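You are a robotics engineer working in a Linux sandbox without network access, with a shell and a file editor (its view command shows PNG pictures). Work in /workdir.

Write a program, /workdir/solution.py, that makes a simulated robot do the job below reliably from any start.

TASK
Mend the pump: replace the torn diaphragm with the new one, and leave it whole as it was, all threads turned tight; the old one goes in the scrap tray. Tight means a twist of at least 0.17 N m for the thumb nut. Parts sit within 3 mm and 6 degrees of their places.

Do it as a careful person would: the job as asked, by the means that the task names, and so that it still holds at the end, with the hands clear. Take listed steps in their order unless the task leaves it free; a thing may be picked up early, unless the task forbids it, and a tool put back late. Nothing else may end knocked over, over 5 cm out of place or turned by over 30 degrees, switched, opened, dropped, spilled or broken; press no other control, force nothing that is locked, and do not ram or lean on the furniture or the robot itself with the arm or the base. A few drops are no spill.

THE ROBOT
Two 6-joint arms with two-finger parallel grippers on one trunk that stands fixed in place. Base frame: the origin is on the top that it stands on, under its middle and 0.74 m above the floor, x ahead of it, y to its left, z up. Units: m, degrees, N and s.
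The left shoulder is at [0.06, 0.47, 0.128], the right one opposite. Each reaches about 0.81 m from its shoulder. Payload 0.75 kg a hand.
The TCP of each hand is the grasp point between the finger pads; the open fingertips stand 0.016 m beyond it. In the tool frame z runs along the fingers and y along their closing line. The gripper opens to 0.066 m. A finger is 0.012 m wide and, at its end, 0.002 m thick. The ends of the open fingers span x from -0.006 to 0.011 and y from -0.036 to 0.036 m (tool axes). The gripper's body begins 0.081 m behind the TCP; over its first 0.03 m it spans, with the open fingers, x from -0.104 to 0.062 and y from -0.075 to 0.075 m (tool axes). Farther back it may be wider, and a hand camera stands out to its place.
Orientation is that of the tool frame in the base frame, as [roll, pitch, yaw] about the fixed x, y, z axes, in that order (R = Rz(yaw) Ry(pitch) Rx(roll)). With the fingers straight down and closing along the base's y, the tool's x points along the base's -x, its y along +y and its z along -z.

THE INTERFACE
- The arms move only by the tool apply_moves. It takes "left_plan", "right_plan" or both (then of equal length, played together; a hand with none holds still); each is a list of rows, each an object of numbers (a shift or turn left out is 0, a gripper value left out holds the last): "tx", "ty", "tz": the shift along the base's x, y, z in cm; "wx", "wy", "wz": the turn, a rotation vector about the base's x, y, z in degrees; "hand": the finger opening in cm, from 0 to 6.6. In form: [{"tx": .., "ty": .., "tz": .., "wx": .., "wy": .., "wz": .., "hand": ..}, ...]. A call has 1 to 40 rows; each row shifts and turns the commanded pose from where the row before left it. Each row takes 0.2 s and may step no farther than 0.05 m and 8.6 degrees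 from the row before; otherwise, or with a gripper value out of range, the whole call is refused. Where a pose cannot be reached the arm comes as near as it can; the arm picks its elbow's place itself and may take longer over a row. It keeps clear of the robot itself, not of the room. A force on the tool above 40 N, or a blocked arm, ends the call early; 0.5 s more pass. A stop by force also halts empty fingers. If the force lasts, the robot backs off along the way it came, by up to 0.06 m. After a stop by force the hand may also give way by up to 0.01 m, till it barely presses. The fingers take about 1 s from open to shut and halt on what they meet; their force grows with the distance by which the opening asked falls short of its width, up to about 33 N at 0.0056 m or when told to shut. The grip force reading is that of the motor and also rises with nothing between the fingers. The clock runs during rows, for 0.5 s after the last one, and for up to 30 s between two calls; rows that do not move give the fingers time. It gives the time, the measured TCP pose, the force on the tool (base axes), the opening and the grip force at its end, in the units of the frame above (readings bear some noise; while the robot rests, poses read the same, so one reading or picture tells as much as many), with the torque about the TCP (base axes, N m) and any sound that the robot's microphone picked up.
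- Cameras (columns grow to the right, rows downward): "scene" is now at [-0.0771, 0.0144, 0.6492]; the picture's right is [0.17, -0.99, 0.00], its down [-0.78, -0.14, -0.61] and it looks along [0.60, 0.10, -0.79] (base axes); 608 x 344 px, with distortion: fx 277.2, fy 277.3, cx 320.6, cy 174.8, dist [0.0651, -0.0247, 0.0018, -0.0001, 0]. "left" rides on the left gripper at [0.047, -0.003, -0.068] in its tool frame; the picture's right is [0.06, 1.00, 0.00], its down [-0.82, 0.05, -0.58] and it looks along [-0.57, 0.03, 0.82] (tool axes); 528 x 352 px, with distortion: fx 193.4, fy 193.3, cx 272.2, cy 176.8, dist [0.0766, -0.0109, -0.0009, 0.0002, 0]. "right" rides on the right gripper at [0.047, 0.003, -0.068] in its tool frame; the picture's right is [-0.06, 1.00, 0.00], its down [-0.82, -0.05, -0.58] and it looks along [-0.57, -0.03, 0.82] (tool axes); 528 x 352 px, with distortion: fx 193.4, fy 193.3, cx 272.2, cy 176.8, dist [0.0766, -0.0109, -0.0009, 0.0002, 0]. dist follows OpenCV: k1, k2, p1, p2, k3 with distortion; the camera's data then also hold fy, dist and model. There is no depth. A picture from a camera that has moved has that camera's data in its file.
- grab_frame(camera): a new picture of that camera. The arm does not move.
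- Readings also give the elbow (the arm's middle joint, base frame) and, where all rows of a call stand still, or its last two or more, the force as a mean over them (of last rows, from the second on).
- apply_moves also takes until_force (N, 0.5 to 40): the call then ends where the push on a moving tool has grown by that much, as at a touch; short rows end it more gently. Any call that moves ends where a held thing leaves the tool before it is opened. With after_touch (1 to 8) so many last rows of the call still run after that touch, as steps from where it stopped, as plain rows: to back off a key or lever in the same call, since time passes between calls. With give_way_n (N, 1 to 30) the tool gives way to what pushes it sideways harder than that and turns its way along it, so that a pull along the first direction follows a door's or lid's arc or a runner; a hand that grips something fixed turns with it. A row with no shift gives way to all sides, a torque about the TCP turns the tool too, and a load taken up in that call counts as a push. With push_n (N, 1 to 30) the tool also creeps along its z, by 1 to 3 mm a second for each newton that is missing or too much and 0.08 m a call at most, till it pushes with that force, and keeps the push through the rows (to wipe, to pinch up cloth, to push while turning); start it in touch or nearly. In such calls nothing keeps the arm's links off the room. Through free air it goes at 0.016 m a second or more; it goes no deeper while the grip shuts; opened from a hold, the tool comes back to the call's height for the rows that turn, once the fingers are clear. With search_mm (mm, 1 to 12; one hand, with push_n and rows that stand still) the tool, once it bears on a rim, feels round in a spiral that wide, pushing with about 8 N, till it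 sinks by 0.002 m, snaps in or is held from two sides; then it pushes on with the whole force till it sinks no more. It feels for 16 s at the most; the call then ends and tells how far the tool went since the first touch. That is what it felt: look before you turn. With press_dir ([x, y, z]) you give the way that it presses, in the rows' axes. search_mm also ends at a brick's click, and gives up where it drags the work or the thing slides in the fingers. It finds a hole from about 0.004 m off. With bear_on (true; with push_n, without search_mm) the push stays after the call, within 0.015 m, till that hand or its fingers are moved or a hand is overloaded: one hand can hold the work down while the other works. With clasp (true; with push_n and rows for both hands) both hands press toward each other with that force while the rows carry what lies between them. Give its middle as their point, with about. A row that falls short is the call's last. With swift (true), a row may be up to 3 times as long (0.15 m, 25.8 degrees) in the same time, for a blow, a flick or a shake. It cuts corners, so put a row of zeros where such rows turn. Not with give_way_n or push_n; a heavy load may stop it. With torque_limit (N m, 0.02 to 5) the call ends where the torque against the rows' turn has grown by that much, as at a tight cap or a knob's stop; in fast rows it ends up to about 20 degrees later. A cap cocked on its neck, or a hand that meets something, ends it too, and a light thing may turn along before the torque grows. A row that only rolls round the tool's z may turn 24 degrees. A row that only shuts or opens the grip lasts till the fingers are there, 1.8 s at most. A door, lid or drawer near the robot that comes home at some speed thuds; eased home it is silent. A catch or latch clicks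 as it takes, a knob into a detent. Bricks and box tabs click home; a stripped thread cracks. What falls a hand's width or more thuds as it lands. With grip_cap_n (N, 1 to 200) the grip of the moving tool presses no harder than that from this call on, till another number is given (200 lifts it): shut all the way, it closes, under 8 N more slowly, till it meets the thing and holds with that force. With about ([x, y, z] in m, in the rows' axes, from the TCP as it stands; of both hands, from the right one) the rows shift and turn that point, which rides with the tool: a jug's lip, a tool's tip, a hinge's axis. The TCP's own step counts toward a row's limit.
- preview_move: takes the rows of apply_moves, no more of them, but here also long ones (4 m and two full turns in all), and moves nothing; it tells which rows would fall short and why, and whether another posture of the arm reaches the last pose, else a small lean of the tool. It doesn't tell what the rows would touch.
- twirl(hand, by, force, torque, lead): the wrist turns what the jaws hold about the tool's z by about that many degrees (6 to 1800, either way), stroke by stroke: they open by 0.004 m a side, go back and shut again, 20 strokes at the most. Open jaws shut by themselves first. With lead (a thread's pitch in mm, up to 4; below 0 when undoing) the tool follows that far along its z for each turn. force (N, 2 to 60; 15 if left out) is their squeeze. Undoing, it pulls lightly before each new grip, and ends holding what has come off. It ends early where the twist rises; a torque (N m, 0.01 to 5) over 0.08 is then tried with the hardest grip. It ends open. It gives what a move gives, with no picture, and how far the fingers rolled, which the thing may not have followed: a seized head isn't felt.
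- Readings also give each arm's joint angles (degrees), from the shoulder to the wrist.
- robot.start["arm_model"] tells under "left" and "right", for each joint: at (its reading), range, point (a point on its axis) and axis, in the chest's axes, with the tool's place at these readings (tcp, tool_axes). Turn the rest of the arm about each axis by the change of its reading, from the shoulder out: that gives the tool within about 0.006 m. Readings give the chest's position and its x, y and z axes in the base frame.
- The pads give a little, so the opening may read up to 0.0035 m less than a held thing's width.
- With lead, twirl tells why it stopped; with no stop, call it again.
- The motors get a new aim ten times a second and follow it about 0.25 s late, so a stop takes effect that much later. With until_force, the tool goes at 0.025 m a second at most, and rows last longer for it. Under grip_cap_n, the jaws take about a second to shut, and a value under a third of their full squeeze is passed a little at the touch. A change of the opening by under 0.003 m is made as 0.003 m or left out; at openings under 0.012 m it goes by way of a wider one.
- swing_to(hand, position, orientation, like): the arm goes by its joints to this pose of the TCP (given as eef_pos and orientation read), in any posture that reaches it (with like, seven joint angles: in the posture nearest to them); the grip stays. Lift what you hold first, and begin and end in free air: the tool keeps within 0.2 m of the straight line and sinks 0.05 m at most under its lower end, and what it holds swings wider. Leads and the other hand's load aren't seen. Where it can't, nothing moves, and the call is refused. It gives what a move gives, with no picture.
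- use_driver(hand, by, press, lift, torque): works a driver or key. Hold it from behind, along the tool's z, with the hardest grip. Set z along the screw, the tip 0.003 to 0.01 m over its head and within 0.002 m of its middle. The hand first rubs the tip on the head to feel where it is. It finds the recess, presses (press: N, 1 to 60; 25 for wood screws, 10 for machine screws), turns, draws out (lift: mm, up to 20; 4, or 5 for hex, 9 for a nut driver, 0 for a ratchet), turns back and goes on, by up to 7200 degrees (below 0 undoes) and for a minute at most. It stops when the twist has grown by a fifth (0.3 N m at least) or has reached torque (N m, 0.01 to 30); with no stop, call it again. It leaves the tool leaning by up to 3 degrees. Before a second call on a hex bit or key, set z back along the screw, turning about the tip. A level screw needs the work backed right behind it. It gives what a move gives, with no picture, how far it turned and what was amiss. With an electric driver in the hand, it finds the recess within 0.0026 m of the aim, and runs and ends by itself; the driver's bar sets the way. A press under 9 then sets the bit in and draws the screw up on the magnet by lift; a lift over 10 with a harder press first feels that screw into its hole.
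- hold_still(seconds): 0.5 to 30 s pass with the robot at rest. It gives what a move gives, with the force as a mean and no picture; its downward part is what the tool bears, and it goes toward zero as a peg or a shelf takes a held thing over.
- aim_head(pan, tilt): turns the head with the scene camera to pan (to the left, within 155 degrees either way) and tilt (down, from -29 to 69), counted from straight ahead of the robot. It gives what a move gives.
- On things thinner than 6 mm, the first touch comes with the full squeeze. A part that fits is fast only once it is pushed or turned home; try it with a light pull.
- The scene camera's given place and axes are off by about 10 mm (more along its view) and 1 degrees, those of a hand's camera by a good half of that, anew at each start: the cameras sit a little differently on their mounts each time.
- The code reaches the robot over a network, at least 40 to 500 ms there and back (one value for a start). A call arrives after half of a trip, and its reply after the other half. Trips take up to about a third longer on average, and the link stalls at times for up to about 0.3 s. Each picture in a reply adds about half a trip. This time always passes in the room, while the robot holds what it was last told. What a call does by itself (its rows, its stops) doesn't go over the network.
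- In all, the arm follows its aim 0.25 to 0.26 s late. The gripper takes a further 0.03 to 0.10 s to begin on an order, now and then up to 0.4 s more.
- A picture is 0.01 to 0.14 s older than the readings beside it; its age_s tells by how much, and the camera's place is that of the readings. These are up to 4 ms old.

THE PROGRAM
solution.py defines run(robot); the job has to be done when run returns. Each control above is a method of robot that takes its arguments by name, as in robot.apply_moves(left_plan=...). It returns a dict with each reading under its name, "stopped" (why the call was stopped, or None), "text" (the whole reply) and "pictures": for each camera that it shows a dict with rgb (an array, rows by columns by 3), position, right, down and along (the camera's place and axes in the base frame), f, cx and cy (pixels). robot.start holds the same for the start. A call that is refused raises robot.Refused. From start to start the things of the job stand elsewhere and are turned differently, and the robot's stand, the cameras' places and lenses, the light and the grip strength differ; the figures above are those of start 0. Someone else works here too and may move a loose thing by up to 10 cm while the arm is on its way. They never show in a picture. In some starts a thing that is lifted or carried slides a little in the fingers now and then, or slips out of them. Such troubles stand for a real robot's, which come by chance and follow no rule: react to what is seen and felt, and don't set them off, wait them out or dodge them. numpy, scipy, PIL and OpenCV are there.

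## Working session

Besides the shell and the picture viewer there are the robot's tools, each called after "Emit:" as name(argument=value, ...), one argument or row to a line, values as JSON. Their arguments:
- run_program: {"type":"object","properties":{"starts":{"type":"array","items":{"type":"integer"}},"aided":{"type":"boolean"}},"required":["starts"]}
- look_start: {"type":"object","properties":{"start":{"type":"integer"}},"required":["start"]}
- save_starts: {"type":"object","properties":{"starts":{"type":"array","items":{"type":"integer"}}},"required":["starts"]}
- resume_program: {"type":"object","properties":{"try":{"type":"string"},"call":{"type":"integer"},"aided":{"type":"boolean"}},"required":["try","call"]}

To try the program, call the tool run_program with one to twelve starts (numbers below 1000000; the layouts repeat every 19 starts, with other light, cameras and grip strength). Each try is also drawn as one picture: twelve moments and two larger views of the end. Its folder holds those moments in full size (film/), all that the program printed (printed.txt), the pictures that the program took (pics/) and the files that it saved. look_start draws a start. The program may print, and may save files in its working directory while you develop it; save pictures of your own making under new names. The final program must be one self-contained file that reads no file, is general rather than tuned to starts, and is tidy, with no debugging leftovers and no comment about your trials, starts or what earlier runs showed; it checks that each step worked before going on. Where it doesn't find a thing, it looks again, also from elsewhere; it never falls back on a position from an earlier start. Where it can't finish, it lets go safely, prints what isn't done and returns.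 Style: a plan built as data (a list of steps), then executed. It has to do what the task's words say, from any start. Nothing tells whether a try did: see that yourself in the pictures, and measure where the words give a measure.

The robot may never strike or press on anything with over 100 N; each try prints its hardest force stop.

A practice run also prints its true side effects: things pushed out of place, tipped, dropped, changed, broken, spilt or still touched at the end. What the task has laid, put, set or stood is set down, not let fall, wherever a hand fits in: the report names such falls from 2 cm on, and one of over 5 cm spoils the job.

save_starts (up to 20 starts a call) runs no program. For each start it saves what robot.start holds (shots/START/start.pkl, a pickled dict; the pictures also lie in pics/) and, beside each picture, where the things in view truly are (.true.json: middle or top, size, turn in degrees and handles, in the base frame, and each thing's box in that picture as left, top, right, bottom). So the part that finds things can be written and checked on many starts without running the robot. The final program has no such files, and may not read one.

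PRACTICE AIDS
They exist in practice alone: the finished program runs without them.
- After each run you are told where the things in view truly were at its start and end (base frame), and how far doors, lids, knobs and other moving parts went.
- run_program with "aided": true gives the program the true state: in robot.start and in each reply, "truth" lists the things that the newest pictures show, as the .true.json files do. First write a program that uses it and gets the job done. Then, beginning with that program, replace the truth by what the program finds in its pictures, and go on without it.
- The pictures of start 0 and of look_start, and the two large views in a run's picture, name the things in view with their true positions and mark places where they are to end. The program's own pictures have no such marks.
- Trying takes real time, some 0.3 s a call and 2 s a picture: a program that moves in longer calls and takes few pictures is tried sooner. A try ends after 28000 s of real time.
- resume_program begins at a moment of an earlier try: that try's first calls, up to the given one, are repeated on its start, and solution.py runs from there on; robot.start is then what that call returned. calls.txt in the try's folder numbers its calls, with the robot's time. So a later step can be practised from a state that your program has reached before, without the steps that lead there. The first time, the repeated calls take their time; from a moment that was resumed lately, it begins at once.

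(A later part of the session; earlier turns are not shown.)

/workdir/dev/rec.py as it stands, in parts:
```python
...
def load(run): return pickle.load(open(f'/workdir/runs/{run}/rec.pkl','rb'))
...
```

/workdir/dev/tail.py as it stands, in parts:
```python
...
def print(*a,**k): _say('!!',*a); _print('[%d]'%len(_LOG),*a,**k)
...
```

```bash
cd /workdir && python - <<'E'
import pickle,numpy as np
for run in ('030_start1','030_start17','030_start13','030_start0'):
    st,L=pickle.load(open(f'runs/{run}/rec.pkl','rb'))
    print(run)
    for i,(n,k,r) in enumerate(L):
        if n=='grab_frame' and i>540:
            print(i+1,[(t['name'],t['centre'],t['yaw']) for t in r.get('truth') or [] if 'nut' in t['name']])
st,L=pickle.load(open(f'runs/030_start1/rec.pkl','rb'))
for i in range(680,740):
    n,k,r=L[i]; print(i+1,n,r['time_s'],r['left_torque'],r['left_joint angles'][-1],r['left_orientation'],r['left_gripper_force'])
print(L[700][2]['text']); print(L[701][2]['text'])
print([t for t in L[544][2]['truth'] if 'nut' in t['name']])
E
```

```text
030_start1
545 [('thumb nut', [0.152, 0.069, 0.147], -19.0), ('thumb nut', [0.386, 0.266, 0.009], -28.0)]
548 [('thumb nut', [0.152, 0.069, 0.147], -19.0), ('thumb nut', [0.386, 0.266, 0.009], -28.0)]
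551 [('thumb nut', [0.152, 0.069, 0.147], -19.0), ('thumb nut', [0.386, 0.266, 0.009], -28.0)]
561 [('thumb nut', [0.152, 0.069, 0.147], -19.0), ('thumb nut', [0.386, 0.266, 0.009], -28.0)]
564 [('thumb nut', [0.152, 0.069, 0.147], -19.0), ('thumb nut', [0.387, 0.265, 0.049], -28.0)]
568 [('thumb nut', [0.152, 0.069, 0.147], -19.0), ('thumb nut', [0.151, 0.122, 0.176], -74.0)]
575 [('thumb nut', [0.152, 0.069, 0.147], -19.0), ('thumb nut', [0.152, 0.122, 0.16], -74.0)]
580 [('thumb nut', [0.152, 0.069, 0.147], -19.0), ('thumb nut', [0.153, 0.12, 0.162], -74.0)]
589 [('thumb nut', [0.152, 0.069, 0.147], -19.0), ('thumb nut', [0.152, 0.122, 0.151], -74.0)]
592 [('thumb nut', [0.152, 0.069, 0.147], -19.0), ('thumb nut', [0.152, 0.122, 0.151], -74.0)]
597 [('thumb nut', [0.152, 0.069, 0.147], -19.0), ('thumb nut', [0.152, 0.122, 0.151], -74.0)]
664 [('thumb nut', [0.152, 0.069, 0.147], -19.0), ('thumb nut', [0.152, 0.122, 0.147], -44.0)]
670 [('thumb nut', [0.152, 0.069, 0.147], -19.0), ('thumb nut', [0.152, 0.122, 0.147], -44.0)]
789 [('thumb nut', [0.152, 0.069, 0.147], -42.0), ('thumb nut', [0.152, 0.122, 0.147], -44.0)]
797 [('thumb nut', [0.152, 0.069, 0.147], -42.0), ('thumb nut', [0.152, 0.122, 0.147], -44.0)]
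916 [('thumb nut', [0.152, 0.069, 0.147], -54.0), ('thumb nut', [0.152, 0.122, 0.147], -44.0)]
924 [('thumb nut', [0.152, 0.069, 0.147], -54.0), ('thumb nut', [0.152, 0.122, 0.147], -44.0)]
991 [('thumb nut', [0.152, 0.069, 0.146], -63.0), ('thumb nut', [0.152, 0.122, 0.147], -44.0)]
996 [('thumb nut', [0.152, 0.069, 0.146], -63.0), ('thumb nut', [0.152, 0.122, 0.147], -44.0)]
1113 [('thumb nut', [0.152, 0.069, 0.146], -63.0), ('thumb nut', [0.152, 0.122, 0.147], -64.0)]
1121 [('thumb nut', [0.152, 0.069, 0.146], -63.0), ('thumb nut', [0.152, 0.122, 0.147], -64.0)]
1231 [('thumb nut', [0.152, 0.069, 0.146], -63.0), ('thumb nut', [0.152, 0.122, 0.147], -75.0)]
030_start17
544 [('thumb nut', [0.343, -0.058, 0.162], 155.0), ('thumb nut', [0.177, -0.184, 0.009], -162.0)]
553 [('thumb nut', [0.342, -0.056, 0.151], 159.0), ('thumb nut', [0.177, -0.184, 0.009], -162.0)]
556 [('thumb nut', [0.342, -0.056, 0.151], 159.0), ('thumb nut', [0.177, -0.184, 0.009], -162.0)]
561 [('thumb nut', [0.342, -0.056, 0.151], 159.0), ('thumb nut', [0.177, -0.184, 0.009], -162.0)]
632 [('thumb nut', [0.341, -0.056, 0.147], -168.0), ('thumb nut', [0.177, -0.184, 0.009], -162.0)]
635 [('thumb nut', [0.341, -0.056, 0.147], -168.0), ('thumb nut', [0.177, -0.184, 0.009], -162.0)]
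638 [('thumb nut', [0.341, -0.056, 0.147], -168.0), ('thumb nut', [0.177, -0.184, 0.009], -162.0)]
650 [('thumb nut', [0.341, -0.056, 0.147], -168.0), ('thumb nut', [0.177, -0.184, 0.009], -162.0)]
653 [('thumb nut', [0.341, -0.056, 0.147], -168.0), ('thumb nut', [0.177, -0.185, 0.051], -163.0)]
657 [('thumb nut', [0.341, -0.056, 0.147], -168.0), ('thumb nut', [0.377, -0.093, 0.169], 138.0)]
660 [('thumb nut', [0.341, -0.056, 0.147], -168.0), ('thumb nut', [0.379, -0.094, 0.162], 138.0)]
668 [('thumb nut', [0.341, -0.056, 0.147], -168.0), ('thumb nut', [0.379, -0.094, 0.151], 132.0)]
671 [('thumb nut', [0.341, -0.056, 0.147], -168.0), ('thumb nut', [0.378, -0.094, 0.151], 132.0)]
676 [('thumb nut', [0.341, -0.056, 0.147], -168.0), ('thumb nut', [0.378, -0.094, 0.151], 132.0)]
742 [('thumb nut', [0.342, -0.057, 0.147], -168.0), ('thumb nut', [0.379, -0.094, 0.147], 170.0)]
748 [('thumb nut', [0.342, -0.057, 0.147], -168.0), ('thumb nut', [0.379, -0.094, 0.147], 170.0)]
872 [('thumb nut', [0.341, -0.056, 0.147], 168.0), ('thumb nut', [0.378, -0.093, 0.147], 170.0)]
880 [('thumb nut', [0.341, -0.056, 0.147], 168.0), ('thumb nut', [0.378, -0.093, 0.147], 170.0)]
1006 [('thumb nut', [0.341, -0.056, 0.147], 164.0), ('thumb nut', [0.378, -0.093, 0.147], 170.0)]
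1014 [('thumb nut', [0.341, -0.056, 0.147], 164.0), ('thumb nut', [0.378, -0.093, 0.147], 170.0)]
1137 [('thumb nut', [0.341, -0.056, 0.146], 155.0), ('thumb nut', [0.378, -0.093, 0.147], 170.0)]
1144 [('thumb nut', [0.341, -0.056, 0.146], 155.0), ('thumb nut', [0.378, -0.093, 0.147], 170.0)]
1243 [('thumb nut', [0.341, -0.056, 0.146], 139.0), ('thumb nut', [0.378, -0.093, 0.147], 171.0)]
1248 [('thumb nut', [0.341, -0.056, 0.146], 139.0), ('thumb nut', [0.378, -0.093, 0.147], 171.0)]
1370 [('thumb nut', [0.341, -0.056, 0.146], 139.0), ('thumb nut', [0.378, -0.093, 0.147], 151.0)]
1378 [('thumb nut', [0.341, -0.056, 0.146], 139.0), ('thumb nut', [0.378, -0.093, 0.147], 151.0)]
1490 [('thumb nut', [0.341, -0.056, 0.146], 139.0), ('thumb nut', [0.378, -0.093, 0.147], 132.0)]
030_start13
575 [('thumb nut', [0.117, 0.034, 0.147], -10.0), ('thumb nut', [0.051, 0.193, 0.009], 38.0)]
580 [('thumb nut', [0.117, 0.034, 0.147], -10.0), ('thumb nut', [0.051, 0.193, 0.009], 38.0)]
583 [('thumb nut', [0.117, 0.034, 0.147], -10.0), ('thumb nut', [0.051, 0.193, 0.009], 38.0)]
593 [('thumb nut', [0.117, 0.034, 0.147], -10.0), ('thumb nut', [0.051, 0.193, 0.009], 38.0)]
596 [('thumb nut', [0.117, 0.034, 0.147], -10.0), ('thumb nut', [0.051, 0.194, 0.048], 37.0)]
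600 [('thumb nut', [0.117, 0.034, 0.147], -10.0), ('thumb nut', [0.117, 0.085, 0.178], -69.0)]
608 [('thumb nut', [0.117, 0.034, 0.147], -10.0), ('thumb nut', [0.117, 0.086, 0.16], -69.0)]
616 [('thumb nut', [0.117, 0.034, 0.147], -10.0), ('thumb nut', [0.117, 0.086, 0.151], -72.0)]
619 [('thumb nut', [0.117, 0.034, 0.147], -10.0), ('thumb nut', [0.117, 0.086, 0.151], -73.0)]
624 [('thumb nut', [0.117, 0.034, 0.147], -10.0), ('thumb nut', [0.117, 0.086, 0.151], -73.0)]
689 [('thumb nut', [0.117, 0.034, 0.147], -10.0), ('thumb nut', [0.117, 0.086, 0.147], -43.0)]
695 [('thumb nut', [0.117, 0.034, 0.147], -10.0), ('thumb nut', [0.117, 0.086, 0.147], -43.0)]
815 [('thumb nut', [0.117, 0.034, 0.147], -26.0), ('thumb nut', [0.117, 0.086, 0.147], -43.0)]
823 [('thumb nut', [0.117, 0.034, 0.147], -26.0), ('thumb nut', [0.117, 0.086, 0.147], -43.0)]
939 [('thumb nut', [0.117, 0.034, 0.147], -41.0), ('thumb nut', [0.117, 0.086, 0.147], -43.0)]
944 [('thumb nut', [0.117, 0.034, 0.147], -41.0), ('thumb nut', [0.117, 0.086, 0.147], -43.0)]
1067 [('thumb nut', [0.117, 0.034, 0.147], -41.0), ('thumb nut', [0.117, 0.086, 0.147], -56.0)]
1075 [('thumb nut', [0.117, 0.034, 0.147], -41.0), ('thumb nut', [0.117, 0.086, 0.147], -56.0)]
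1186 [('thumb nut', [0.117, 0.034, 0.147], -40.0), ('thumb nut', [0.117, 0.086, 0.147], -75.0)]
030_start0
559 [('thumb nut', [0.152, 0.069, 0.147], -157.0), ('thumb nut', [0.223, 0.259, 0.009], -24.0)]
564 [('thumb nut', [0.152, 0.069, 0.147], -157.0), ('thumb nut', [0.223, 0.259, 0.009], -24.0)]
567 [('thumb nut', [0.152, 0.069, 0.147], -157.0), ('thumb nut', [0.223, 0.259, 0.009], -24.0)]
576 [('thumb nut', [0.152, 0.069, 0.147], -157.0), ('thumb nut', [0.223, 0.259, 0.009], -24.0)]
579 [('thumb nut', [0.152, 0.069, 0.147], -157.0), ('thumb nut', [0.223, 0.259, 0.047], -24.0)]
583 [('thumb nut', [0.152, 0.069, 0.147], -157.0), ('thumb nut', [0.153, 0.119, 0.176], -39.0)]
585 [('thumb nut', [0.152, 0.069, 0.147], -157.0), ('thumb nut', [0.152, 0.121, 0.16], -39.0)]
593 [('thumb nut', [0.152, 0.069, 0.147], -157.0), ('thumb nut', [0.152, 0.122, 0.151], -39.0)]
596 [('thumb nut', [0.152, 0.069, 0.147], -157.0), ('thumb nut', [0.152, 0.122, 0.151], -39.0)]
601 [('thumb nut', [0.152, 0.069, 0.147], -157.0), ('thumb nut', [0.152, 0.122, 0.151], -39.0)]
657 [('thumb nut', [0.152, 0.069, 0.147], -157.0), ('thumb nut', [0.152, 0.122, 0.147], -5.0)]
663 [('thumb nut', [0.152, 0.069, 0.147], -157.0), ('thumb nut', [0.152, 0.122, 0.147], -5.0)]
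773 [('thumb nut', [0.152, 0.069, 0.147], -179.0), ('thumb nut', [0.152, 0.122, 0.147], -5.0)]
778 [('thumb nut', [0.152, 0.069, 0.147], -179.0), ('thumb nut', [0.152, 0.122, 0.147], -5.0)]
896 [('thumb nut', [0.152, 0.069, 0.147], -179.0), ('thumb nut', [0.152, 0.122, 0.147], -26.0)]
904 [('thumb nut', [0.152, 0.069, 0.147], -179.0), ('thumb nut', [0.152, 0.122, 0.147], -26.0)]
1014 [('thumb nut', [0.152, 0.069, 0.147], -179.0), ('thumb nut', [0.152, 0.122, 0.147], -38.0)]
681 hold_still 1161.0 [-0.07, -0.01, 0.04] 22.1 [177.7, 1.9, 123.7] 0.0
682 hold_still 1162.2 [-0.08, -0.05, -0.01] 22.1 [177.7, 1.9, 123.7] 0.0
683 hold_still 1163.3 [-0.09, -0.01, 0.01] 22.1 [177.7, 1.9, 123.7] 0.1
684 apply_moves 1165.2 [-0.18, 0.17, 0.0] 22.1 [177.7, 1.9, 123.5] 32.8
685 apply_moves 1166.1 [-0.04, 0.03, 0.19] 20.8 [177.7, 1.9, 122.3] 33.5
686 hold_still 1167.2 [-0.07, 0.14, 0.13] 20.6 [177.7, 1.9, 122.1] 33.6
687 hold_still 1168.3 [0.04, -0.06, 0.12] 20.5 [177.7, 1.9, 121.9] 33.1
688 hold_still 1169.5 [0.01, -0.04, 0.08] 20.4 [177.7, 1.9, 121.9] 32.7
689 apply_moves 1170.3 [-0.03, 0.04, 0.16] 19.2 [177.7, 1.8, 120.7] 33.3
690 hold_still 1171.5 [-0.09, 0.06, 0.1] 19.0 [177.7, 1.8, 120.4] 33.3
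691 hold_still 1172.6 [-0.03, 0.01, 0.13] 18.8 [177.7, 1.8, 120.3] 32.8
692 hold_still 1173.7 [0.03, -0.03, 0.07] 18.8 [177.7, 1.8, 120.2] 32.9
693 apply_moves 1174.6 [0.03, -0.06, 0.19] 17.6 [177.6, 1.7, 119.1] 33.4
694 hold_still 1175.7 [0.02, -0.04, 0.12] 17.4 [177.6, 1.7, 118.9] 32.7
695 hold_still 1176.9 [0.06, -0.04, 0.1] 17.2 [177.6, 1.7, 118.7] 32.8
696 hold_still 1178.0 [0.02, -0.06, 0.1] 17.2 [177.6, 1.7, 118.6] 32.6
697 apply_moves 1178.8 [0.04, -0.08, 0.22] 16.1 [177.6, 1.6, 117.6] 33.3
698 hold_still 1180.0 [0.11, -0.18, 0.19] 15.8 [177.6, 1.6, 117.3] 32.8
699 hold_still 1181.1 [0.05, -0.05, 0.12] 15.6 [177.6, 1.6, 117.1] 32.7
700 hold_still 1182.3 [0.04, -0.03, 0.1] 15.5 [177.6, 1.6, 117.0] 32.6
701 apply_moves 1183.1 [0.01, -0.01, 0.23] 14.7 [177.6, 1.6, 116.2] 32.9
702 hold_still 1184.2 [0.02, -0.08, 0.18] 14.4 [177.6, 1.6, 115.9] 32.6
703 hold_still 1185.4 [0.0, -0.06, 0.15] 14.2 [177.6, 1.6, 115.7] 33.3
704 hold_still 1186.5 [0.01, -0.05, 0.12] 14.1 [177.6, 1.5, 115.6] 32.8
705 apply_moves 1187.4 [0.0, 0.03, 0.21] 13.7 [177.6, 1.5, 115.2] 33.0
706 hold_still 1188.5 [0.0, -0.07, 0.2] 13.4 [177.6, 1.5, 114.9] 33.4
707 hold_still 1189.6 [0.0, -0.06, 0.12] 13.2 [177.6, 1.5, 114.7] 32.7
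708 hold_still 1190.8 [0.03, -0.04, 0.15] 13.1 [177.5, 1.5, 114.6] 33.2
709 apply_moves 1191.6 [0.0, -0.11, 0.32] 12.6 [177.5, 1.5, 114.1] 32.9
710 hold_still 1192.8 [0.0, -0.04, 0.21] 12.2 [177.5, 1.4, 113.7] 32.9
711 hold_still 1193.9 [0.02, -0.07, 0.15] 12.0 [177.5, 1.4, 113.5] 33.3
712 hold_still 1195.0 [0.0, -0.06, 0.11] 11.8 [177.5, 1.4, 113.3] 33.1
713 apply_moves 1195.9 [0.0, -0.03, 0.27] 11.5 [177.5, 1.4, 113.0] 33.0
714 hold_still 1197.0 [0.03, -0.1, 0.25] 11.2 [177.5, 1.4, 112.7] 33.1
715 hold_still 1198.2 [0.05, -0.06, 0.14] 11.0 [177.5, 1.4, 112.5] 32.8
716 hold_still 1199.3 [0.03, -0.04, 0.13] 10.8 [177.5, 1.4, 112.3] 32.6
717 apply_moves 1200.1 [0.04, -0.08, 0.3] 10.5 [177.5, 1.3, 112.0] 32.9
718 hold_still 1201.3 [-0.03, -0.09, 0.19] 10.2 [177.5, 1.3, 111.7] 33.1
719 hold_still 1202.4 [0.01, -0.09, 0.17] 10.0 [177.5, 1.3, 111.5] 32.9
720 hold_still 1203.6 [0.0, -0.06, 0.14] 9.8 [177.5, 1.3, 111.4] 32.9
721 apply_moves 1204.4 [0.01, -0.08, 0.31] 9.6 [177.5, 1.3, 111.1] 33.1
722 hold_still 1205.5 [0.03, -0.07, 0.23] 9.2 [177.5, 1.3, 110.7] 33.0
723 hold_still 1206.7 [-0.03, -0.05, 0.2] 9.0 [177.5, 1.3, 110.5] 33.3
724 hold_still 1207.8 [0.04, -0.04, 0.14] 8.9 [177.5, 1.2, 110.4] 33.2
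725 apply_moves 1208.7 [0.02, -0.06, 0.32] 8.6 [177.5, 1.2, 110.2] 33.0
726 hold_still 1210.0 [0.04, -0.07, 0.22] 8.2 [177.5, 1.2, 109.7] 32.9
727 hold_still 1211.1 [-0.01, -0.04, 0.18] 8.0 [177.5, 1.2, 109.5] 33.1
728 hold_still 1212.2 [0.02, -0.03, 0.12] 7.9 [177.5, 1.2, 109.4] 32.8
729 apply_moves 1213.1 [-0.05, -0.04, 0.23] 7.8 [177.5, 1.2, 109.3] 32.3
730 hold_still 1214.2 [-0.02, -0.02, 0.16] 7.5 [177.5, 1.2, 109.0] 33.7
731 hold_still 1215.4 [-0.06, -0.09, 0.15] 7.3 [177.5, 1.2, 108.9] 32.7
732 hold_still 1216.5 [-0.01, -0.05, 0.13] 7.2 [177.5, 1.1, 108.8] 32.8
733 apply_moves 1217.4 [0.0, -0.03, 0.35] 7.0 [177.5, 1.1, 108.6] 33.4
734 hold_still 1218.5 [-0.07, 0.13, 0.23] 6.6 [177.5, 1.1, 108.2] 33.1
735 hold_still 1219.7 [0.03, -0.03, 0.14] 6.4 [177.5, 1.1, 107.9] 32.9
736 hold_still 1220.8 [-0.01, -0.05, 0.16] 6.3 [177.5, 1.1, 107.8] 33.1
737 apply_moves 1221.7 [-0.05, -0.08, 0.22] 6.2 [177.5, 1.1, 107.7] 33.0
738 hold_still 1222.8 [-0.08, -0.06, 0.19] 5.9 [177.5, 1.1, 107.4] 33.7
739 hold_still 1223.9 [-0.03, -0.04, 0.14] 5.7 [177.5, 1.1, 107.3] 32.9
740 hold_still 1225.1 [0.0, -0.07, 0.09] 5.6 [177.5, 1.0, 107.2] 33.2
time_s: 1183.1
left_eef_pos: [0.1554, 0.0649, 0.1608]
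left_orientation: [177.6, 1.6, 116.2]
left_force: [-2.1, 2.1, -0.1]
left_torque: [0.01, -0.01, 0.23]
left_finger_gap: 0.0218
left_gripper_force: 32.9
left_joint angles: [78.0, 11.3, 0.0, 88.4, -2.8, 79.5, 14.7]
left_elbow: [0.0841, 0.3552, 0.4111]
right_eef_pos: [0.2886, -0.4701, 0.3421]
right_orientation: [179.8, 1.6, 179.9]
right_force: [0.2, -0.1, -0.2]
right_torque: [0.02, 0.0, -0.04]
right_finger_gap: 0.0661
right_gripper_force: 0.1
right_joint angles: [-0.2, -21.6, 0.0, 89.5, 0.3, 110.5, -0.1]
right_elbow: [0.0049, -0.47, 0.4291]
left joints allow a turn about the tool's z of: [180.0, -160.0]
chest position: [-0.0, -0.0002, 0.128]
chest axes: [[1.0, 0.0, 0.0], [0.0, 1.0, 0.0], [0.0, 0.0, 1.0]]
head pan, tilt: [-0.1, 61.9]
time_s: 1184.2
left_eef_pos: [0.1554, 0.0649, 0.1608]
left_orientation: [177.6, 1.6, 115.9]
left_force: [-2.0, 2.0, 0.5]
left_mean force: [-2.54, 2.1, -0.02]
left_torque: [0.02, -0.08, 0.18]
left_finger_gap: 0.0218
left_gripper_force: 32.6
left_joint angles: [78.0, 11.3, 0.0, 88.4, -2.8, 79.5, 14.4]
left_elbow: [0.0841, 0.3552, 0.4111]
right_eef_pos: [0.2886, -0.4701, 0.3421]
right_orientation: [179.8, 1.6, 179.9]
right_force: [0.0, -0.7, 0.2]
right_mean force: [-0.18, -0.23, 0.09]
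right_torque: [-0.01, 0.0, 0.02]
right_finger_gap: 0.0661
right_gripper_force: 0.1
right_joint angles: [-0.2, -21.6, 0.0, 89.5, 0.3, 110.5, -0.1]
right_elbow: [0.0049, -0.47, 0.4291]
chest position: [-0.0, -0.0002, 0.128]
chest axes: [[1.0, 0.0, 0.0], [0.0, 1.0, 0.0], [0.0, 0.0, 1.0]]
head pan, tilt: [-0.1, 61.9]
[{'name': 'thumb nut', 'centre': [0.152, 0.069, 0.147], 'size': [0.024, 0.023, 0.017], 'yaw': -19.0, 'tilt': 0, 'foot_top_z': [0.138, 0.155]}, {'name': 'thumb nut', 'centre': [0.386, 0.266, 0.009], 'size': [0.024, 0.023, 0.017], 'yaw': -28.0, 'tilt': 0, 'foot_top_z': [0.0, 0.017]}]
```

```bash
cd /workdir && for s in 0 1 3 13 17 23; do echo == $s; grep -A14 '> undo' runs/030_start$s/trace.txt >/dev/null; awk '/> undo/{c=0;p=1} p&&/roll /{printf "%s ", $5; c++; if(c==6){p=0;print ""}}' runs/030_start$s/trace.txt; done; echo; for s in 0 1 13 17; do echo == $s; awk '/> tighten/{printf "\n%s %s: ",$4,$5;p=1} /> run_down/{p=0} p&&/roll /{printf "%s:%s ", $3,$5}' runs/030_start$s/trace.txt; echo; done
```

```text
== 0
-0.12 -0.04 -0.04 -0.05 -0.04 -0.02 
-0.13 -0.05 -0.04 -0.03 -0.01 -0.06 
== 1
-0.13 -0.08 -0.03 -0.08 -0.03 0.0 
-0.07 -0.09 -0.08 -0.05 -0.02 -0.01 
== 3
-0.12 -0.07 -0.03 -0.03 -0.01 -0.04 
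-0.23 -0.12 -0.06 -0.05 -0.02 0.0 
== 13
-0.15 -0.08 0.0 -0.02 -0.06 -0.04 
-0.09 -0.1 -0.05 -0.05 -0.02 0.0 
== 17
-0.15 -0.03 -0.05 0.01 -0.05 -0.05 
-0.16 -0.04 -0.04 -0.04 -0.03 -0.01 
== 23
-0.14 -0.05 -0.02 -0.05 0.0 -0.03 
-0.19 -0.12 -0.03 -0.01 -0.05 -0.01 

== 0

first nut: 21:0.27 20:0.28 19:0.28 18:0.24 17:0.34 16:0.32 15:0.32 14:0.33 14:0.2 13:0.32 12:0.24 11:0.34 10:0.35 10:0.22 9:0.35 8:0.35 7:0.33 6:0.21 6:0.33 5:0.4 4:0.36 3:0.24 2:0.36 2:0.37 
second nut: 21:0.21 19:0.22 18:0.13 17:0.24 16:0.29 14:0.28 14:0.25 13:0.32 12:0.3 11:0.3 10:0.19 10:0.26 9:0.25 8:0.32 7:0.28 6:0.3 5:0.29 4:0.2 4:0.3 3:0.3 2:0.23 2:0.27 1:0.32 0:0.29 
second nut: 21:0.13 19:0.04 17:0.1 15:0.17 13:0.19 12:0.29 11:0.23 10:0.31 9:0.28 9:0.26 8:0.37 7:0.25 6:0.35 5:0.31 4:0.31 4:0.27 3:0.38 2:0.28 1:0.21 1:0.38 -0:0.27 -1:0.4 -2:0.31 -2:0.39 
== 1

first nut: 21:0.19 19:0.16 18:0.19 16:0.22 15:0.23 14:0.21 13:0.32 12:0.27 10:0.3 10:0.31 9:0.32 8:0.23 7:0.35 6:0.22 5:0.33 5:0.18 4:0.32 3:0.24 2:0.3 1:0.34 1:0.23 -0:0.34 -1:0.34 -2:0.34 
first nut: 21:0.31 20:0.29 19:0.32 18:0.31 17:0.3 17:0.15 16:0.29 15:0.31 14:0.34 14:0.29 13:0.31 12:0.3 11:0.3 10:0.32 10:0.3 9:0.26 8:0.27 7:0.28 6:0.26 5:0.26 5:0.23 4:0.21 3:0.23 2:0.23 
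first nut: 21:0.4 20:0.32 19:0.34 19:0.31 18:0.35 17:0.33 16:0.36 15:0.31 15:0.31 14:0.36 13:0.36 12:0.32 11:0.41 
second nut: 21:0.24 19:0.25 18:0.28 17:0.26 16:0.26 15:0.31 14:0.27 14:0.31 13:0.29 12:0.28 11:0.34 10:0.29 10:0.28 9:0.3 8:0.29 7:0.29 7:0.27 6:0.33 5:0.32 4:0.29 3:0.3 3:0.27 2:0.3 1:0.3 
second nut: 20:0.13 19:0.14 17:0.1 16:0.09 15:0.03 14:0.14 12:0.19 11:0.22 10:0.25 9:0.25 9:0.32 8:0.33 7:0.29 6:0.31 5:0.31 5:0.29 4:0.32 3:0.33 2:0.28 2:0.25 1:0.38 -0:0.34 -1:0.27 -1:0.34 
== 13

first nut: 19:0.26 18:0.27 17:0.31 16:0.27 15:0.31 13:0.28 12:0.31 12:0.2 11:0.34 11:0.29 10:0.28 9:0.25 8:0.17 7:0.29 6:0.27 5:0.23 5:0.25 4:0.3 3:0.26 2:0.27 2:0.27 1:0.27 -0:0.26 -1:0.26 
first nut: 19:0.25 18:0.26 17:0.24 16:0.31 15:0.27 14:0.34 13:0.32 13:0.34 12:0.27 11:0.26 10:0.35 9:0.29 9:0.32 8:0.3 7:0.39 6:0.28 6:0.28 5:0.32 4:0.4 3:0.33 3:0.3 2:0.4 1:0.32 0:0.36 
second nut: 19:0.31 18:0.23 17:0.28 16:0.28 15:0.24 14:0.28 13:0.18 13:0.27 12:0.28 11:0.31 10:0.25 9:0.17 9:0.3 8:0.24 7:0.25 6:0.24 6:0.25 4:0.23 4:0.19 3:0.19 2:0.2 1:0.2 1:0.17 -0:0.19 
second nut: 19:0.41 18:0.36 17:0.29 17:0.34 16:0.22 15:0.31 14:0.34 13:0.35 12:0.26 12:0.36 11:0.3 10:0.29 9:0.26 9:0.38 8:0.3 7:0.33 6:0.31 5:0.32 4:0.31 4:0.31 3:0.41 2:0.26 2:0.27 1:0.28 
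== 17

first nut: 17:0.17 15:0.2 14:0.18 12:0.24 11:0.27 10:0.29 9:0.3 8:0.34 7:0.27 6:0.27 5:0.36 4:0.33 3:0.31 2:0.34 1:0.15 1:0.33 0:0.37 -1:0.34 -1:0.29 -2:0.33 -3:0.29 -4:0.31 -5:0.32 -6:0.29 
first nut: 17:0.24 16:0.26 15:0.28 14:0.25 13:0.24 12:0.24 11:0.19 10:0.21 9:0.18 8:0.19 7:0.14 6:0.13 5:0.15 5:0.13 3:0.02 2:0.12 1:0.04 1:0.05 -0:0.08 -1:0.16 -2:0.11 -3:0.18 -3:0.21 -4:0.21 
first nut: 17:0.33 16:0.28 15:0.28 14:0.31 14:0.31 13:0.28 12:0.27 11:0.32 10:0.28 10:0.3 9:0.26 8:0.28 7:0.21 6:0.29 5:0.28 5:0.25 4:0.26 3:0.31 2:0.23 1:0.22 0:0.2 -1:0.2 -1:0.2 -2:0.2 
first nut: 18:0.44 17:0.27 16:0.31 15:0.45 14:0.33 13:0.3 13:0.32 12:0.31 11:0.33 10:0.45 9:0.3 9:0.32 8:0.37 7:0.29 6:0.34 6:0.34 5:0.28 4:0.39 3:0.3 2:0.4 2:0.31 
second nut: 16:0.14 14:0.08 12:0.11 10:0.16 8:0.21 6:0.21 5:0.22 4:0.23 2:0.2 0:0.3 -1:0.26 -2:0.26 -3:0.28 -4:0.31 -5:0.24 -6:0.34 -7:0.24 -7:0.34 -8:0.23 -9:0.34 -10:0.21 -11:0.26 -11:0.31 -12:0.21 
second nut: 17:0.4 16:0.3 15:0.26 15:0.26 14:0.26 13:0.27 12:0.27 11:0.38 10:0.31 10:0.3 9:0.26 8:0.37 7:0.28 7:0.41 6:0.29 5:0.26 4:0.43 4:0.26 3:0.41 2:0.32 1:0.29 0:0.4 -0:0.32 -1:0.4 
```

```bash
cd /workdir && awk '$1>=112 && $1<=160' runs/030_start0/trace.txt | cut -c1-200; python dev/rec.py 030_start0 120 150
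```

```text
 116     settle [ 0.1  0.3 -0.4  0.2  0.   0.1]
 116 > shut_on left first nut
 118     roll 141 Mz -0.01 F[-0.1  0.  -0.2] gap 0.0232 True
 121       fit#11 q0.97 [ 0.9 -0.1  0.2 -0.1  0.3 -0. ]
 121     grip [  -0.2    0.1   16.9    0.4   -0.1 -180. ] gap 0.0232 square True world [158.6  68.9 167.6] y-115.5 l0.4
 121 > lay_down left left
 121     route left [array([155.,  74., 210.]), array([ 97., 226., 210.]), array([ 97., 226.,  60.])]
 125       fit#12 q0.95 [-0.  -0.   0.1  0.   0.1 -0. ]
 125     grip [  -0.2    0.1   16.8    0.5   -0.1 -180. ] gap 0.0224 square True world [101.5 220.5  43.7] y-149.5 l0.3
 125     covered green 0.000
 125 > set_down left
 131    STOPPED apply_moves stopped in row 3 (left hand): the force on the tool passed its limit at 41 N (the readings are from after the stop); the commanded pose is now the measured one
 131 !! take the first nut off: the left arm was stopped: stopped in row 3 (left hand): the force on the tool passed its limit at 41 N (the readings are from after the stop); the commanded pose is now
 131 > recover
 133 > lay_down left left
 133     route left [array([ 97., 226.,  60.])]
 135       fit#13 q0.97 [ 0. -0.  0.  0.  0. -0.]
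 135     grip [  -0.2    0.1   16.7    0.6   -0.1 -180. ] gap 0.0224 square True world [ 99.4 221.1  44.6] y-150.3 l0.1
 135     covered green 0.000
 135 > set_down left
 140     lower [-0.6 -0.2 12.3  0.1  0.1 -0.1] F[-3.8  5.7 26.1]
 143       fit#14 q0.67 [ 0.5 -0.3 -0.8 -0.  -0.  -0. ]
 143     track first nut [ 98.7 219.6  -0.4] y-150.0 l0.0 [1.0]
 143 STEP take the second nut off
 143 > undo second nut
 143     route left [array([ 96., 224., 210.]), array([155., 126., 210.]), array([155., 126., 187.])]
 148       fit#15 q0.84 [-0.3 -0.   0.  -0.   0.1  0. ]
 149     settle [ 0.1  0.8 -0.8  0.1 -0.  -0.1]
 153     lower [ 0.1 -0.6  0.8  0.  -0.   0.3] F[ 0.9 -0.6  2.1]
 153     settle [ 0.1 -0.6  0.8  0.  -0.   0.3]
 153 > shut_on left second nut
 155     roll -10 Mz -0.13 F[ 2.  -0.9  1.2] gap 0.022 True
 156     roll 0 Mz -0.05 F[2.6 1.3 0.3] gap 0.022 True
 157     roll 11 Mz -0.04 F[ 1.5  2.7 -0.4] gap 0.022 True
 158     roll 20 Mz -0.03 F[ 0.9  3.3 -0.1] gap 0.022 True
120 apply l  7 rows [-0.   0.1 18.9 -0. ]   t222 [155.3  73.6 181.6] F [ 0.  -0.4 -3.4] Mz 0.02 gap 0.0232 15.1 
121 picture {'camera': 'left'}
122 apply l  4 rows [-1.9  0.1 29.  -0.5]   t225 [154.1  72.9 209.9] F [ 0.4  1.5 -3.8] Mz -0.04 gap 0.0232 15.5 
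123 apply l  9 rows [-56.9 154.9 -12.2 -35.1]   t227 [ 97.3 226.3 213.3] F [ 0.5 -4.   2.4] Mz -0.01 gap 0.0232 15.5 
124 apply l  9 rows [   1.9   -1.7 -162.     1.7]   t230 [ 98.7 226.3  58.5] F [-0.5 -0.1  2.2] Mz -0.01 gap 0.0224 13.2 
125 picture {'camera': 'left'}
126 apply l  5 rows [ -3.1  -0.2 -31.7  -0.8]   t232 [ 96.6 226.2  27.3] F [ 1.2 -0.5  0.9] Mz 0.01 gap 0.0224 13.4 
127 apply l  3 rows [ 2.2  0.4 -3.4  0.8]   t233 [ 97.1 227.   22.8] F [ 0.2 -0.9  2. ] Mz 0.0 gap 0.0224 13.6 
128 apply l  3 rows [ 1.5 -8.4  0.9  0. ]   t234 [ 97.8 224.9  20.6] F [-0.8  3.9  0.6] Mz -0.01 gap 0.0224 13.5 
129 apply l  3 rows [-3.   8.3 -7.9 -0.3]   t235 [ 97.4 227.   15.9] F [ 1.5 -0.1  1.4] Mz -0.02 gap 0.0224 13.3 
130 apply l  3 rows [ 3.  -8.3  0.8  0.4]   t236 [ 97.7 225.   15.1] F [-1.5  7.9  8.8] Mz -0.01 gap 0.0224 13.8 
131 apply l  3 rows [-2.4  8.5 -7.8 -0.3]   t238 [ 97.8 225.   15.1] F [-0.7  2.   4.4] Mz -0.01 gap 0.0224 13.5 stopped in row 3 (left hand): the force on the tool passed i
132 swing l   t238 [ 97.5 224.7  15.2] F [-0.5  0.  -1.3] Mz 0.0 gap 0.0224 13.2 
133 apply l 15 rows [-0.3 -3.4 55.3 -0.3]   t242 [ 96.8 222.2  64. ] F [ 0.8  0.6 -3.4] Mz 0.0 gap 0.0224 12.9 
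134 apply l  3 rows [ -0.5  11.8 -17.1   0.6]   t244 [ 96.5 227.2  59.3] F [ 0.2 -0.2  0.7] Mz 0.02 gap 0.0224 13.9 
135 picture {'camera': 'left'}
136 apply l  5 rows [  0.2  -2.5 -32.8   0.4]   t246 [ 97.9 224.8  26.3] F [-0.1 -0.7  1.3] Mz -0.04 gap 0.0224 12.8 
137 apply l  3 rows [-1.2  0.9 -3.5 -0.5]   t247 [ 97.3 226.5  22.3] F [-0.3 -0.3  1.5] Mz 0.02 gap 0.0224 13.3 
138 apply l  3 rows [ 0.   0.  -3.5  0. ]   t248 [ 97.2 226.5  19.3] F [ 0.7 -0.6  1.8] Mz 0.02 gap 0.0224 13.7 
139 apply l  3 rows [ 0.   0.  -3.5  0. ]   t249 [ 96.7 226.   16. ] F [ 0.4 -0.8  1.2] Mz -0.07 gap 0.0224 13.1 
140 apply l  3 rows [ 1.6  0.3 -3.5  0.4]   t251 [ 96.8 225.9  15.1] F [-3.8  5.7 26.1] Mz 0.0 gap 0.0224 16.3 
141 apply l  4 rows [-0.9 -5.8  9.4 -0.3] 4.2  t253 [ 94.9 226.2  15.7] F [-0.3  0.3 -0.4] Mz 0.01 gap 0.0422 0.1 
142 apply l  7 rows [ 0.7 -2.4 57.8  0.3]   t255 [ 96.1 224.1  68.5] F [ 0.7 -1.1 -3.1] Mz 0.01 gap 0.0422 0.1 
143 picture {'camera': 'left'}
144 apply l  9 rows [ -3.1   5.6 142.2  -1.7]   t259 [ 95.2 225.1 210.1] F [ 0.7 -1.1 -1.9] Mz 0.0 gap 0.0422 0.1 
145 apply l 23 rows [  61.7 -101.4   -8.8 -123.7]   t264 [155.  125.8 207.4] F [-1.   3.4 -2.1] Mz 0.0 gap 0.0422 0.0 
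146 apply l  3 rows [ -2.    2.5 -25.9   1.1]   t265 [154.4 125.2 186.9] F [ 0.  -1.2  2.6] Mz -0.04 gap 0.0422 0.0 
147 apply l  4 rows [-0.7 -1.1  8.3 -0.3] 4.2  t267 [154.6 125.3 186.6] F [ 0.3 -0.9  0.2] Mz -0.02 gap 0.0422 0.1 
148 picture {'camera': 'left'}
149 apply l  4 rows [  0.4   2.  -21.5  -0.3]   t268 [154.8 127.  173.2] F [ 0.9 -0.9  3. ] Mz 0.02 gap 0.0422 0.1 
150 apply l  3 rows [-0.7 -0.7 -3.8  0.3]   t269 [155.  125.9 169.6] F [ 0.3 -0.4  2.6] Mz 0.0 gap 0.0422 0.0 
```

```bash
cd /workdir && awk '$1>=214 && $1<=300' runs/030_start0/trace.txt | cut -c1-200
```

```text
 215     settle [-0.5  0.5 -0.   0.1  0.1  0.2]
 215 > shut_on left second nut
 217     roll 141 Mz 0.0 F[ 0.6 -0.1  0.4] gap 0.0232 True
 220       fit#16 q0.98 [-0.8  0.1  0.3  0.1 -0.2 -0. ]
 220     grip [ 0.3  0.1 17.1 -0.1 -0.2  0. ] gap 0.0232 square True world [158.1 121.5 168.3] y66.8 l0.3
 220 > lay_down left left
 220     route left [array([155., 126., 210.]), array([225., 264., 210.]), array([225., 264.,  60.])]
 224       fit#17 q1.00 [-0.1 -0.1  0.3 -0.  -0.2 -0. ]
 224     grip [ 0.4  0.  16.9 -0.1 -0.4  0. ] gap 0.0228 square True world [230.4 260.5  44.3] y-30.1 l0.3
 224     covered green 0.000
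 224 > set_down left
 229     lower [-0.1 -0.1 12.9 -0.2 -0.3  0.3] F[-2.4  3.3 18.1]
 232       fit#18 q0.55 [ 0.4 -0.4 -2.1  0.   0.   0. ]
 232     track second nut None None
 232       search 1.01 [229.9 258.4   0. ] y0.0 l0.0 0.40 [172.9 175.9   0. ] y0.0 l0.0
 232       fit#19 q0.57 [ 0.1  0.9 -2.   0.   0.1  0. ]
 232     track second nut None None
 232 !! take the second nut off: the second nut does not show where it was laid
 232 > recover
 233 > find second nut [229.9 259.9   0. ] y-30.0 l0.0
 233 > sight left second nut
 233     route left [array([197., 311., 108.])]
 235       search 1.01 [ 99.4 219.4   0. ] y0.0 l0.0 1.01 [231.4 256.9   0. ] y0.0 l0.0
 235       search 0.34 [221.7 139.3  12. ] y0.0 l0.0 0.06 [224.7 118.3  12. ] y0.0 l0.0
 235       search 0.32 [212.7 170.8  36. ] y0.0 l0.0 0.05 [223.2 151.3  36. ] y0.0 l0.0
 235       search 0.22 [248.7  82.3  98. ] y0.0 l0.0 0.04 [212.7 187.3  98. ] y0.0 l0.0
 235       search 0.04 [ 68.7   7.3 138. ] y0.0 l0.0 0.04 [ 91.2   7.3 138. ] y0.0 l0.0
 235       search 0.32 [244.2 121.3 110. ] y0.0 l0.0 0.04 [248.7 142.3 110. ] y0.0 l0.0
 235       search 0.33 [245.7 115.3 108.7] y0.0 l0.0 0.04 [241.2 136.3 108.7] y0.0 l0.0
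 235       lie 1 [229.8 260.1   0. ] y0.0 l0.0
 235       fit#20 q0.87 [ 0.1 -0.5  0.1  1.6  1.5  0. ]
 235     track second nut [230.1 259.4  -0.1] y0.0 l1.7 [1.0]
 235 > take_up second nut left
 235 > sight left second nut
 235     route left [array([197., 310., 108.])]
 237       search 1.01 [ 99.6 218.9   0. ] y0.0 l0.0 1.01 [231.6 256.4   0. ] y0.0 l0.0
 237       search 0.10 [217.2 145.3  12. ] y0.0 l0.0 0.07 [220.2 122.8  12. ] y0.0 l0.0
 237       search 0.09 [209.7 178.3  36. ] y0.0 l0.0 0.06 [209.7 155.8  36. ] y0.0 l0.0
 237       search 0.04 [68.7  7.3 98. ] y0.0 l0.0 0.04 [91.2  7.3 98. ] y0.0 l0.0
 237       search 0.04 [ 68.7   7.3 138. ] y0.0 l0.0 0.04 [ 91.2   7.3 138. ] y0.0 l0.0
 237       search 0.04 [ 68.7   7.3 110. ] y0.0 l0.0 0.04 [ 91.2   7.3 110. ] y0.0 l0.0
 237       search 0.04 [ 68.7   7.3 108.7] y0.0 l0.0 0.04 [ 91.2   7.3 108.7] y0.0 l0.0
 237       lie 2 [230.  259.6   0. ] y0.0 l0.0
 237       fit#21 q0.82 [ 0.3 -1.  -1.4  2.3  0.5 -0. ]
 237     track second nut [230.3 258.5  -1.1] y0.0 l1.7 [1.0]
 237     route left [array([226., 260.,  62.])]
 240       search 1.01 [230.3 258.5   0. ] y0.0 l0.0 1.01 [101.3 219.5   0. ] y0.0 l0.0
 240       search 0.08 [235.2 134.8  12. ] y0.0 l0.0 0.04 [68.7  7.3 12. ] y0.0 l0.0
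 240       search 0.07 [226.2 169.3  36. ] y0.0 l0.0 0.04 [68.7  7.3 36. ] y0.0 l0.0
 240       search 0.04 [68.7  7.3 98. ] y0.0 l0.0 0.04 [91.2  7.3 98. ] y0.0 l0.0
 240       search 0.04 [ 68.7   7.3 138. ] y0.0 l0.0 0.04 [ 91.2   7.3 138. ] y0.0 l0.0
 240       search 0.04 [ 68.7   7.3 110. ] y0.0 l0.0 0.04 [ 91.2   7.3 110. ] y0.0 l0.0
 240       search 0.04 [ 68.7   7.3 108.7] y0.0 l0.0 0.04 [ 91.2   7.3 108.7] y0.0 l0.0
 240       lie 3 [230.3 259.3   0. ] y0.0 l0.0
 240       fit#22 q0.92 [-0.2  0.4 -3.4  4.5  2.4  0. ]
 240     track second nut [230.2 259.5  -3.1] y0.1 l4.2 [1.0]
 241     settle [-0.7  0.2 -1.3  0.  -0.2 -0. ]
 246     lower [ 0.8 -1.3  1.6  0.   0.2 -0.1] F[-1.3 -0.1 12.7]
 252     settle [ 0.8 -1.2  1.5 -0.3 -0.2  0.1]
 253       search 1.01 [230.2 258.    0. ] y0.0 l0.0 0.16 [348.7 184.5   0. ] y0.0 l0.0
 253       search 0.10 [232.2 185.8  12. ] y0.0 l0.0 0.07 [233.7 145.3  12. ] y0.0 l0.0
 253       search 0.04 [68.7  7.3 36. ] y0.0 l0.0 0.04 [91.2  7.3 36. ] y0.0 l0.0
 253       search 0.04 [68.7  7.3 98. ] y0.0 l0.0 0.04 [91.2  7.3 98. ] y0.0 l0.0
 253       search 0.04 [ 68.7   7.3 138. ] y0.0 l0.0 0.04 [ 91.2   7.3 138. ] y0.0 l0.0
 253       search 0.04 [ 68.7   7.3 110. ] y0.0 l0.0 0.04 [ 91.2   7.3 110. ] y0.0 l0.0
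 253       search 0.04 [ 68.7   7.3 108.7] y0.0 l0.0 0.04 [ 91.2   7.3 108.7] y0.0 l0.0
 253       lie 4 [230.2 259.6   0. ] y0.0 l0.0
 253       fit#23 q0.85 [-0.6  0.5  1.9  0.1  0.3 -0. ]
 253     track second nut [229.6 260.    1.8] y-0.0 l0.2 [1.0]
 253 > shut_on left second nut
 256       fit#24 q0.97 [-0.4 -0.1 -0.2  0.  -0.  -0. ]
 256     grip [   4.1    0.1   17.1    5.7    0.  -179.9] gap 0.0224 square True world [229.6 260.7  39.6] y120.2 l0.5
 256 > lay_down left left
 256     route left [array([227., 260.,  60.])]
 258       fit#25 q0.97 [-0.1 -0.  -0.2  0.   0.  -0. ]
 258     grip [   4.     0.1   17.3    5.7    0.1 -179.9] gap 0.0224 square True world [230.4 260.3  43.7] y120.1 l0.2
 258     covered green 0.000
 258 > set_down left
 262     lower [-0.  -0.2 13.2  0.1  0.   0.3] F[-0.3  1.  15.3]
 265       fit#26 q0.58 [-0.3  0.3 -2.7  0.  -0.  -0. ]
 265     track second nut None None
 265       search 1.01 [100.9 220.8   0. ] y0.0 l0.0 1.01 [229.9 259.8   0. ] y0.0 l0.0
 265       fit#27 q0.58 [-0.2 -0.3 -2.2  0.   0.  -0. ]
 265     track second nut None None
 265 !! take the second nut off: the second nut does not show where it was laid
 265 > recover
 266 > find second nut [229.9 259.8   0. ] y120.0 l0.0
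 266 > sight left second nut
 266     route left [array([197., 311., 108.])]
 268       search 1.01 [ 99.4 219.3   0. ] y0.0 l0.0 1.01 [231.4 256.8   0. ] y0.0 l0.0
 268       search 0.10 [218.7 143.8  12. ] y0.0 l0.0 0.06 [220.2 122.8  12. ] y0.0 l0.0
 268       search 0.09 [212.7 175.3  36. ] y0.0 l0.0 0.05 [212.7 152.8  36. ] y0.0 l0.0
 268       search 0.04 [68.7  7.3 98. ] y0.0 l0.0 0.04 [91.2  7.3 98. ] y0.0 l0.0
 268       search 0.04 [ 68.7   7.3 138. ] y0.0 l0.0 0.04 [ 91.2   7.3 138. ] y0.0 l0.0
 268       search 0.06 [245.7 127.3 110. ] y0.0 l0.0 0.04 [245.7 154.3 110. ] y0.0 l0.0
 268       search 0.06 [247.2 122.8 108.7] y0.0 l0.0 0.04 [247.2 149.8 108.7] y0.0 l0.0
 268       lie 1 [229.8 260.    0. ] y0.0 l0.0
 268       fit#28 q0.79 [ 0.3 -0.7 -0.9  2.5  1.6  0. ]
 268     track second nut [230.3 259.   -0.8] y0.0 l2.2 [1.0]
 268 > take_up second nut left
 268 > sight left second nut
 268     route left [array([197., 310., 108.])]
 270       search 1.01 [ 99.8 218.5   0. ] y0.0 l0.0 1.01 [231.8 257.5   0. ] y0.0 l0.0
 270       search 0.10 [220.2 143.8  12. ] y0.0 l0.0 0.07 [220.2 121.3  12. ] y0.0 l0.0
 270       search 0.09 [211.2 176.8  36. ] y0.0 l0.0 0.06 [212.7 154.3  36. ] y0.0 l0.0
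 270       search 0.18 [248.7  77.8  98. ] y0.0 l0.0 0.05 [248.7 106.3  98. ] y0.0 l0.0
 270       search 0.04 [ 68.7   7.3 138. ] y0.0 l0.0 0.04 [ 91.2   7.3 138. ] y0.0 l0.0
 270       search 0.27 [244.2 122.8 110. ] y0.0 l0.0 0.05 [245.7 145.3 110. ] y0.0 l0.0
 270       search 0.27 [245.7 118.3 108.7] y0.0 l0.0 0.05 [247.2 140.8 108.7] y0.0 l0.0
 270       lie 2 [230.2 259.9   0. ] y0.0 l0.0
 270       fit#29 q0.81 [-0.  -1.  -0.6  2.3  0.3 -0. ]
 270     track second nut [230.2 258.8  -0.6] y0.0 l1.7 [1.0]
 270     route left [array([226., 261.,  62.])]
 273       search 1.01 [230.2 258.8   0. ] y0.0 l0.0 1.01 [102.7 221.3   0. ] y0.0 l0.0
 273       search 0.08 [233.7 134.8  12. ] y0.0 l0.0 0.04 [68.7  7.3 12. ] y0.0 l0.0
 273       search 0.07 [226.2 169.3  36. ] y0.0 l0.0 0.04 [68.7  7.3 36. ] y0.0 l0.0
 273       search 0.04 [68.7  7.3 98. ] y0.0 l0.0 0.04 [91.2  7.3 98. ] y0.0 l0.0
 273       search 0.04 [ 68.7   7.3 138. ] y0.0 l0.0 0.04 [ 91.2   7.3 138. ] y0.0 l0.0
 273       search 0.04 [ 68.7   7.3 110. ] y0.0 l0.0 0.04 [ 91.2   7.3 110. ] y0.0 l0.0
 273       search 0.04 [ 68.7   7.3 108.7] y0.0 l0.0 0.04 [ 91.2   7.3 108.7] y0.0 l0.0
 273       lie 3 [230.2 259.6   0. ] y0.0 l0.0
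 273       fit#30 q0.80 [ 1.2 -2.2 -6.6 -0.2 -0.1 -0. ]
 273     track second nut [231.3 257.6  -5.8] y0.0 l0.4 [1.0]
 275     settle [ 0.3  0.8 -0.9 -0.1 -0.1  0. ]
 280     lower [-1.2  0.1  4.2 -0.1  0.3  0.1] F[-4.   4.9 28. ]
 286     settle [-0.9 -0.1 -0.  -0.1  0.1  0. ]
 287       search 1.01 [231.3 259.1   0. ] y0.0 l0.0 0.19 [346.8 182.6   0. ] y0.0 l0.0
 287       search 0.07 [232.2 148.3  12. ] y0.0 l0.0 0.05 [232.2 185.8  12. ] y0.0 l0.0
 287       search 0.04 [68.7  7.3 36. ] y0.0 l0.0 0.04 [91.2  7.3 36. ] y0.0 l0.0
 287       search 0.04 [68.7  7.3 98. ] y0.0 l0.0 0.04 [91.2  7.3 98. ] y0.0 l0.0
 287       search 0.04 [ 68.7   7.3 138. ] y0.0 l0.0 0.04 [ 91.2   7.3 138. ] y0.0 l0.0
 287       search 0.04 [ 68.7   7.3 110. ] y0.0 l0.0 0.04 [ 91.2   7.3 110. ] y0.0 l0.0
 287       search 0.04 [ 68.7   7.3 108.7] y0.0 l0.0 0.04 [ 91.2   7.3 108.7] y0.0 l0.0
 287       lie 4 [230.5 259.1   0. ] y0.0 l0.0
 287       fit#31 q0.91 [-0.5  0.9  2.1  0.3 -0.3  0. ]
 287     track second nut [230.  259.9   2. ] y-0.0 l0.4 [1.0]
 287 > shut_on left second nut
 290       fit#32 q0.97 [-0.5 -0.1  0.1 -0.   0.3  0. ]
 290     grip [  4.1   0.1  16.2  -0.8   0.1 180. ] gap 0.0224 square True world [232.4 257.8  42.4] y120.1 l0.5
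 290 > lay_down left left
 290     route left [array([226., 261.,  59.])]
 292       fit#33 q0.97 [-0.1  0.  -0.   0.   0.2 -0. ]
 292     grip [   4.     0.    16.2    1.1   -0.  -180. ] gap 0.0224 square True world [231.  259.6  46.3] y120.0 l0.5
 292     covered green 0.000
 292 > set_down left
 296     lower [ 0.2  0.4 13.8  0.1 -0.1 -0.2] F[-2.2  0.1 18.1]
 299       fit#34 q0.63 [-1.   0.5 -1.4  0.  -0.  -0. ]
 299     track second nut [230.2 259.6  -0.6] y120.0 l0.0 [1.0]
 299 STEP take the head off
 299 > take_off head
 299     route left [array([228., 260., 210.]), array([153., 101., 210.]), array([154., 101., 186.])]
```

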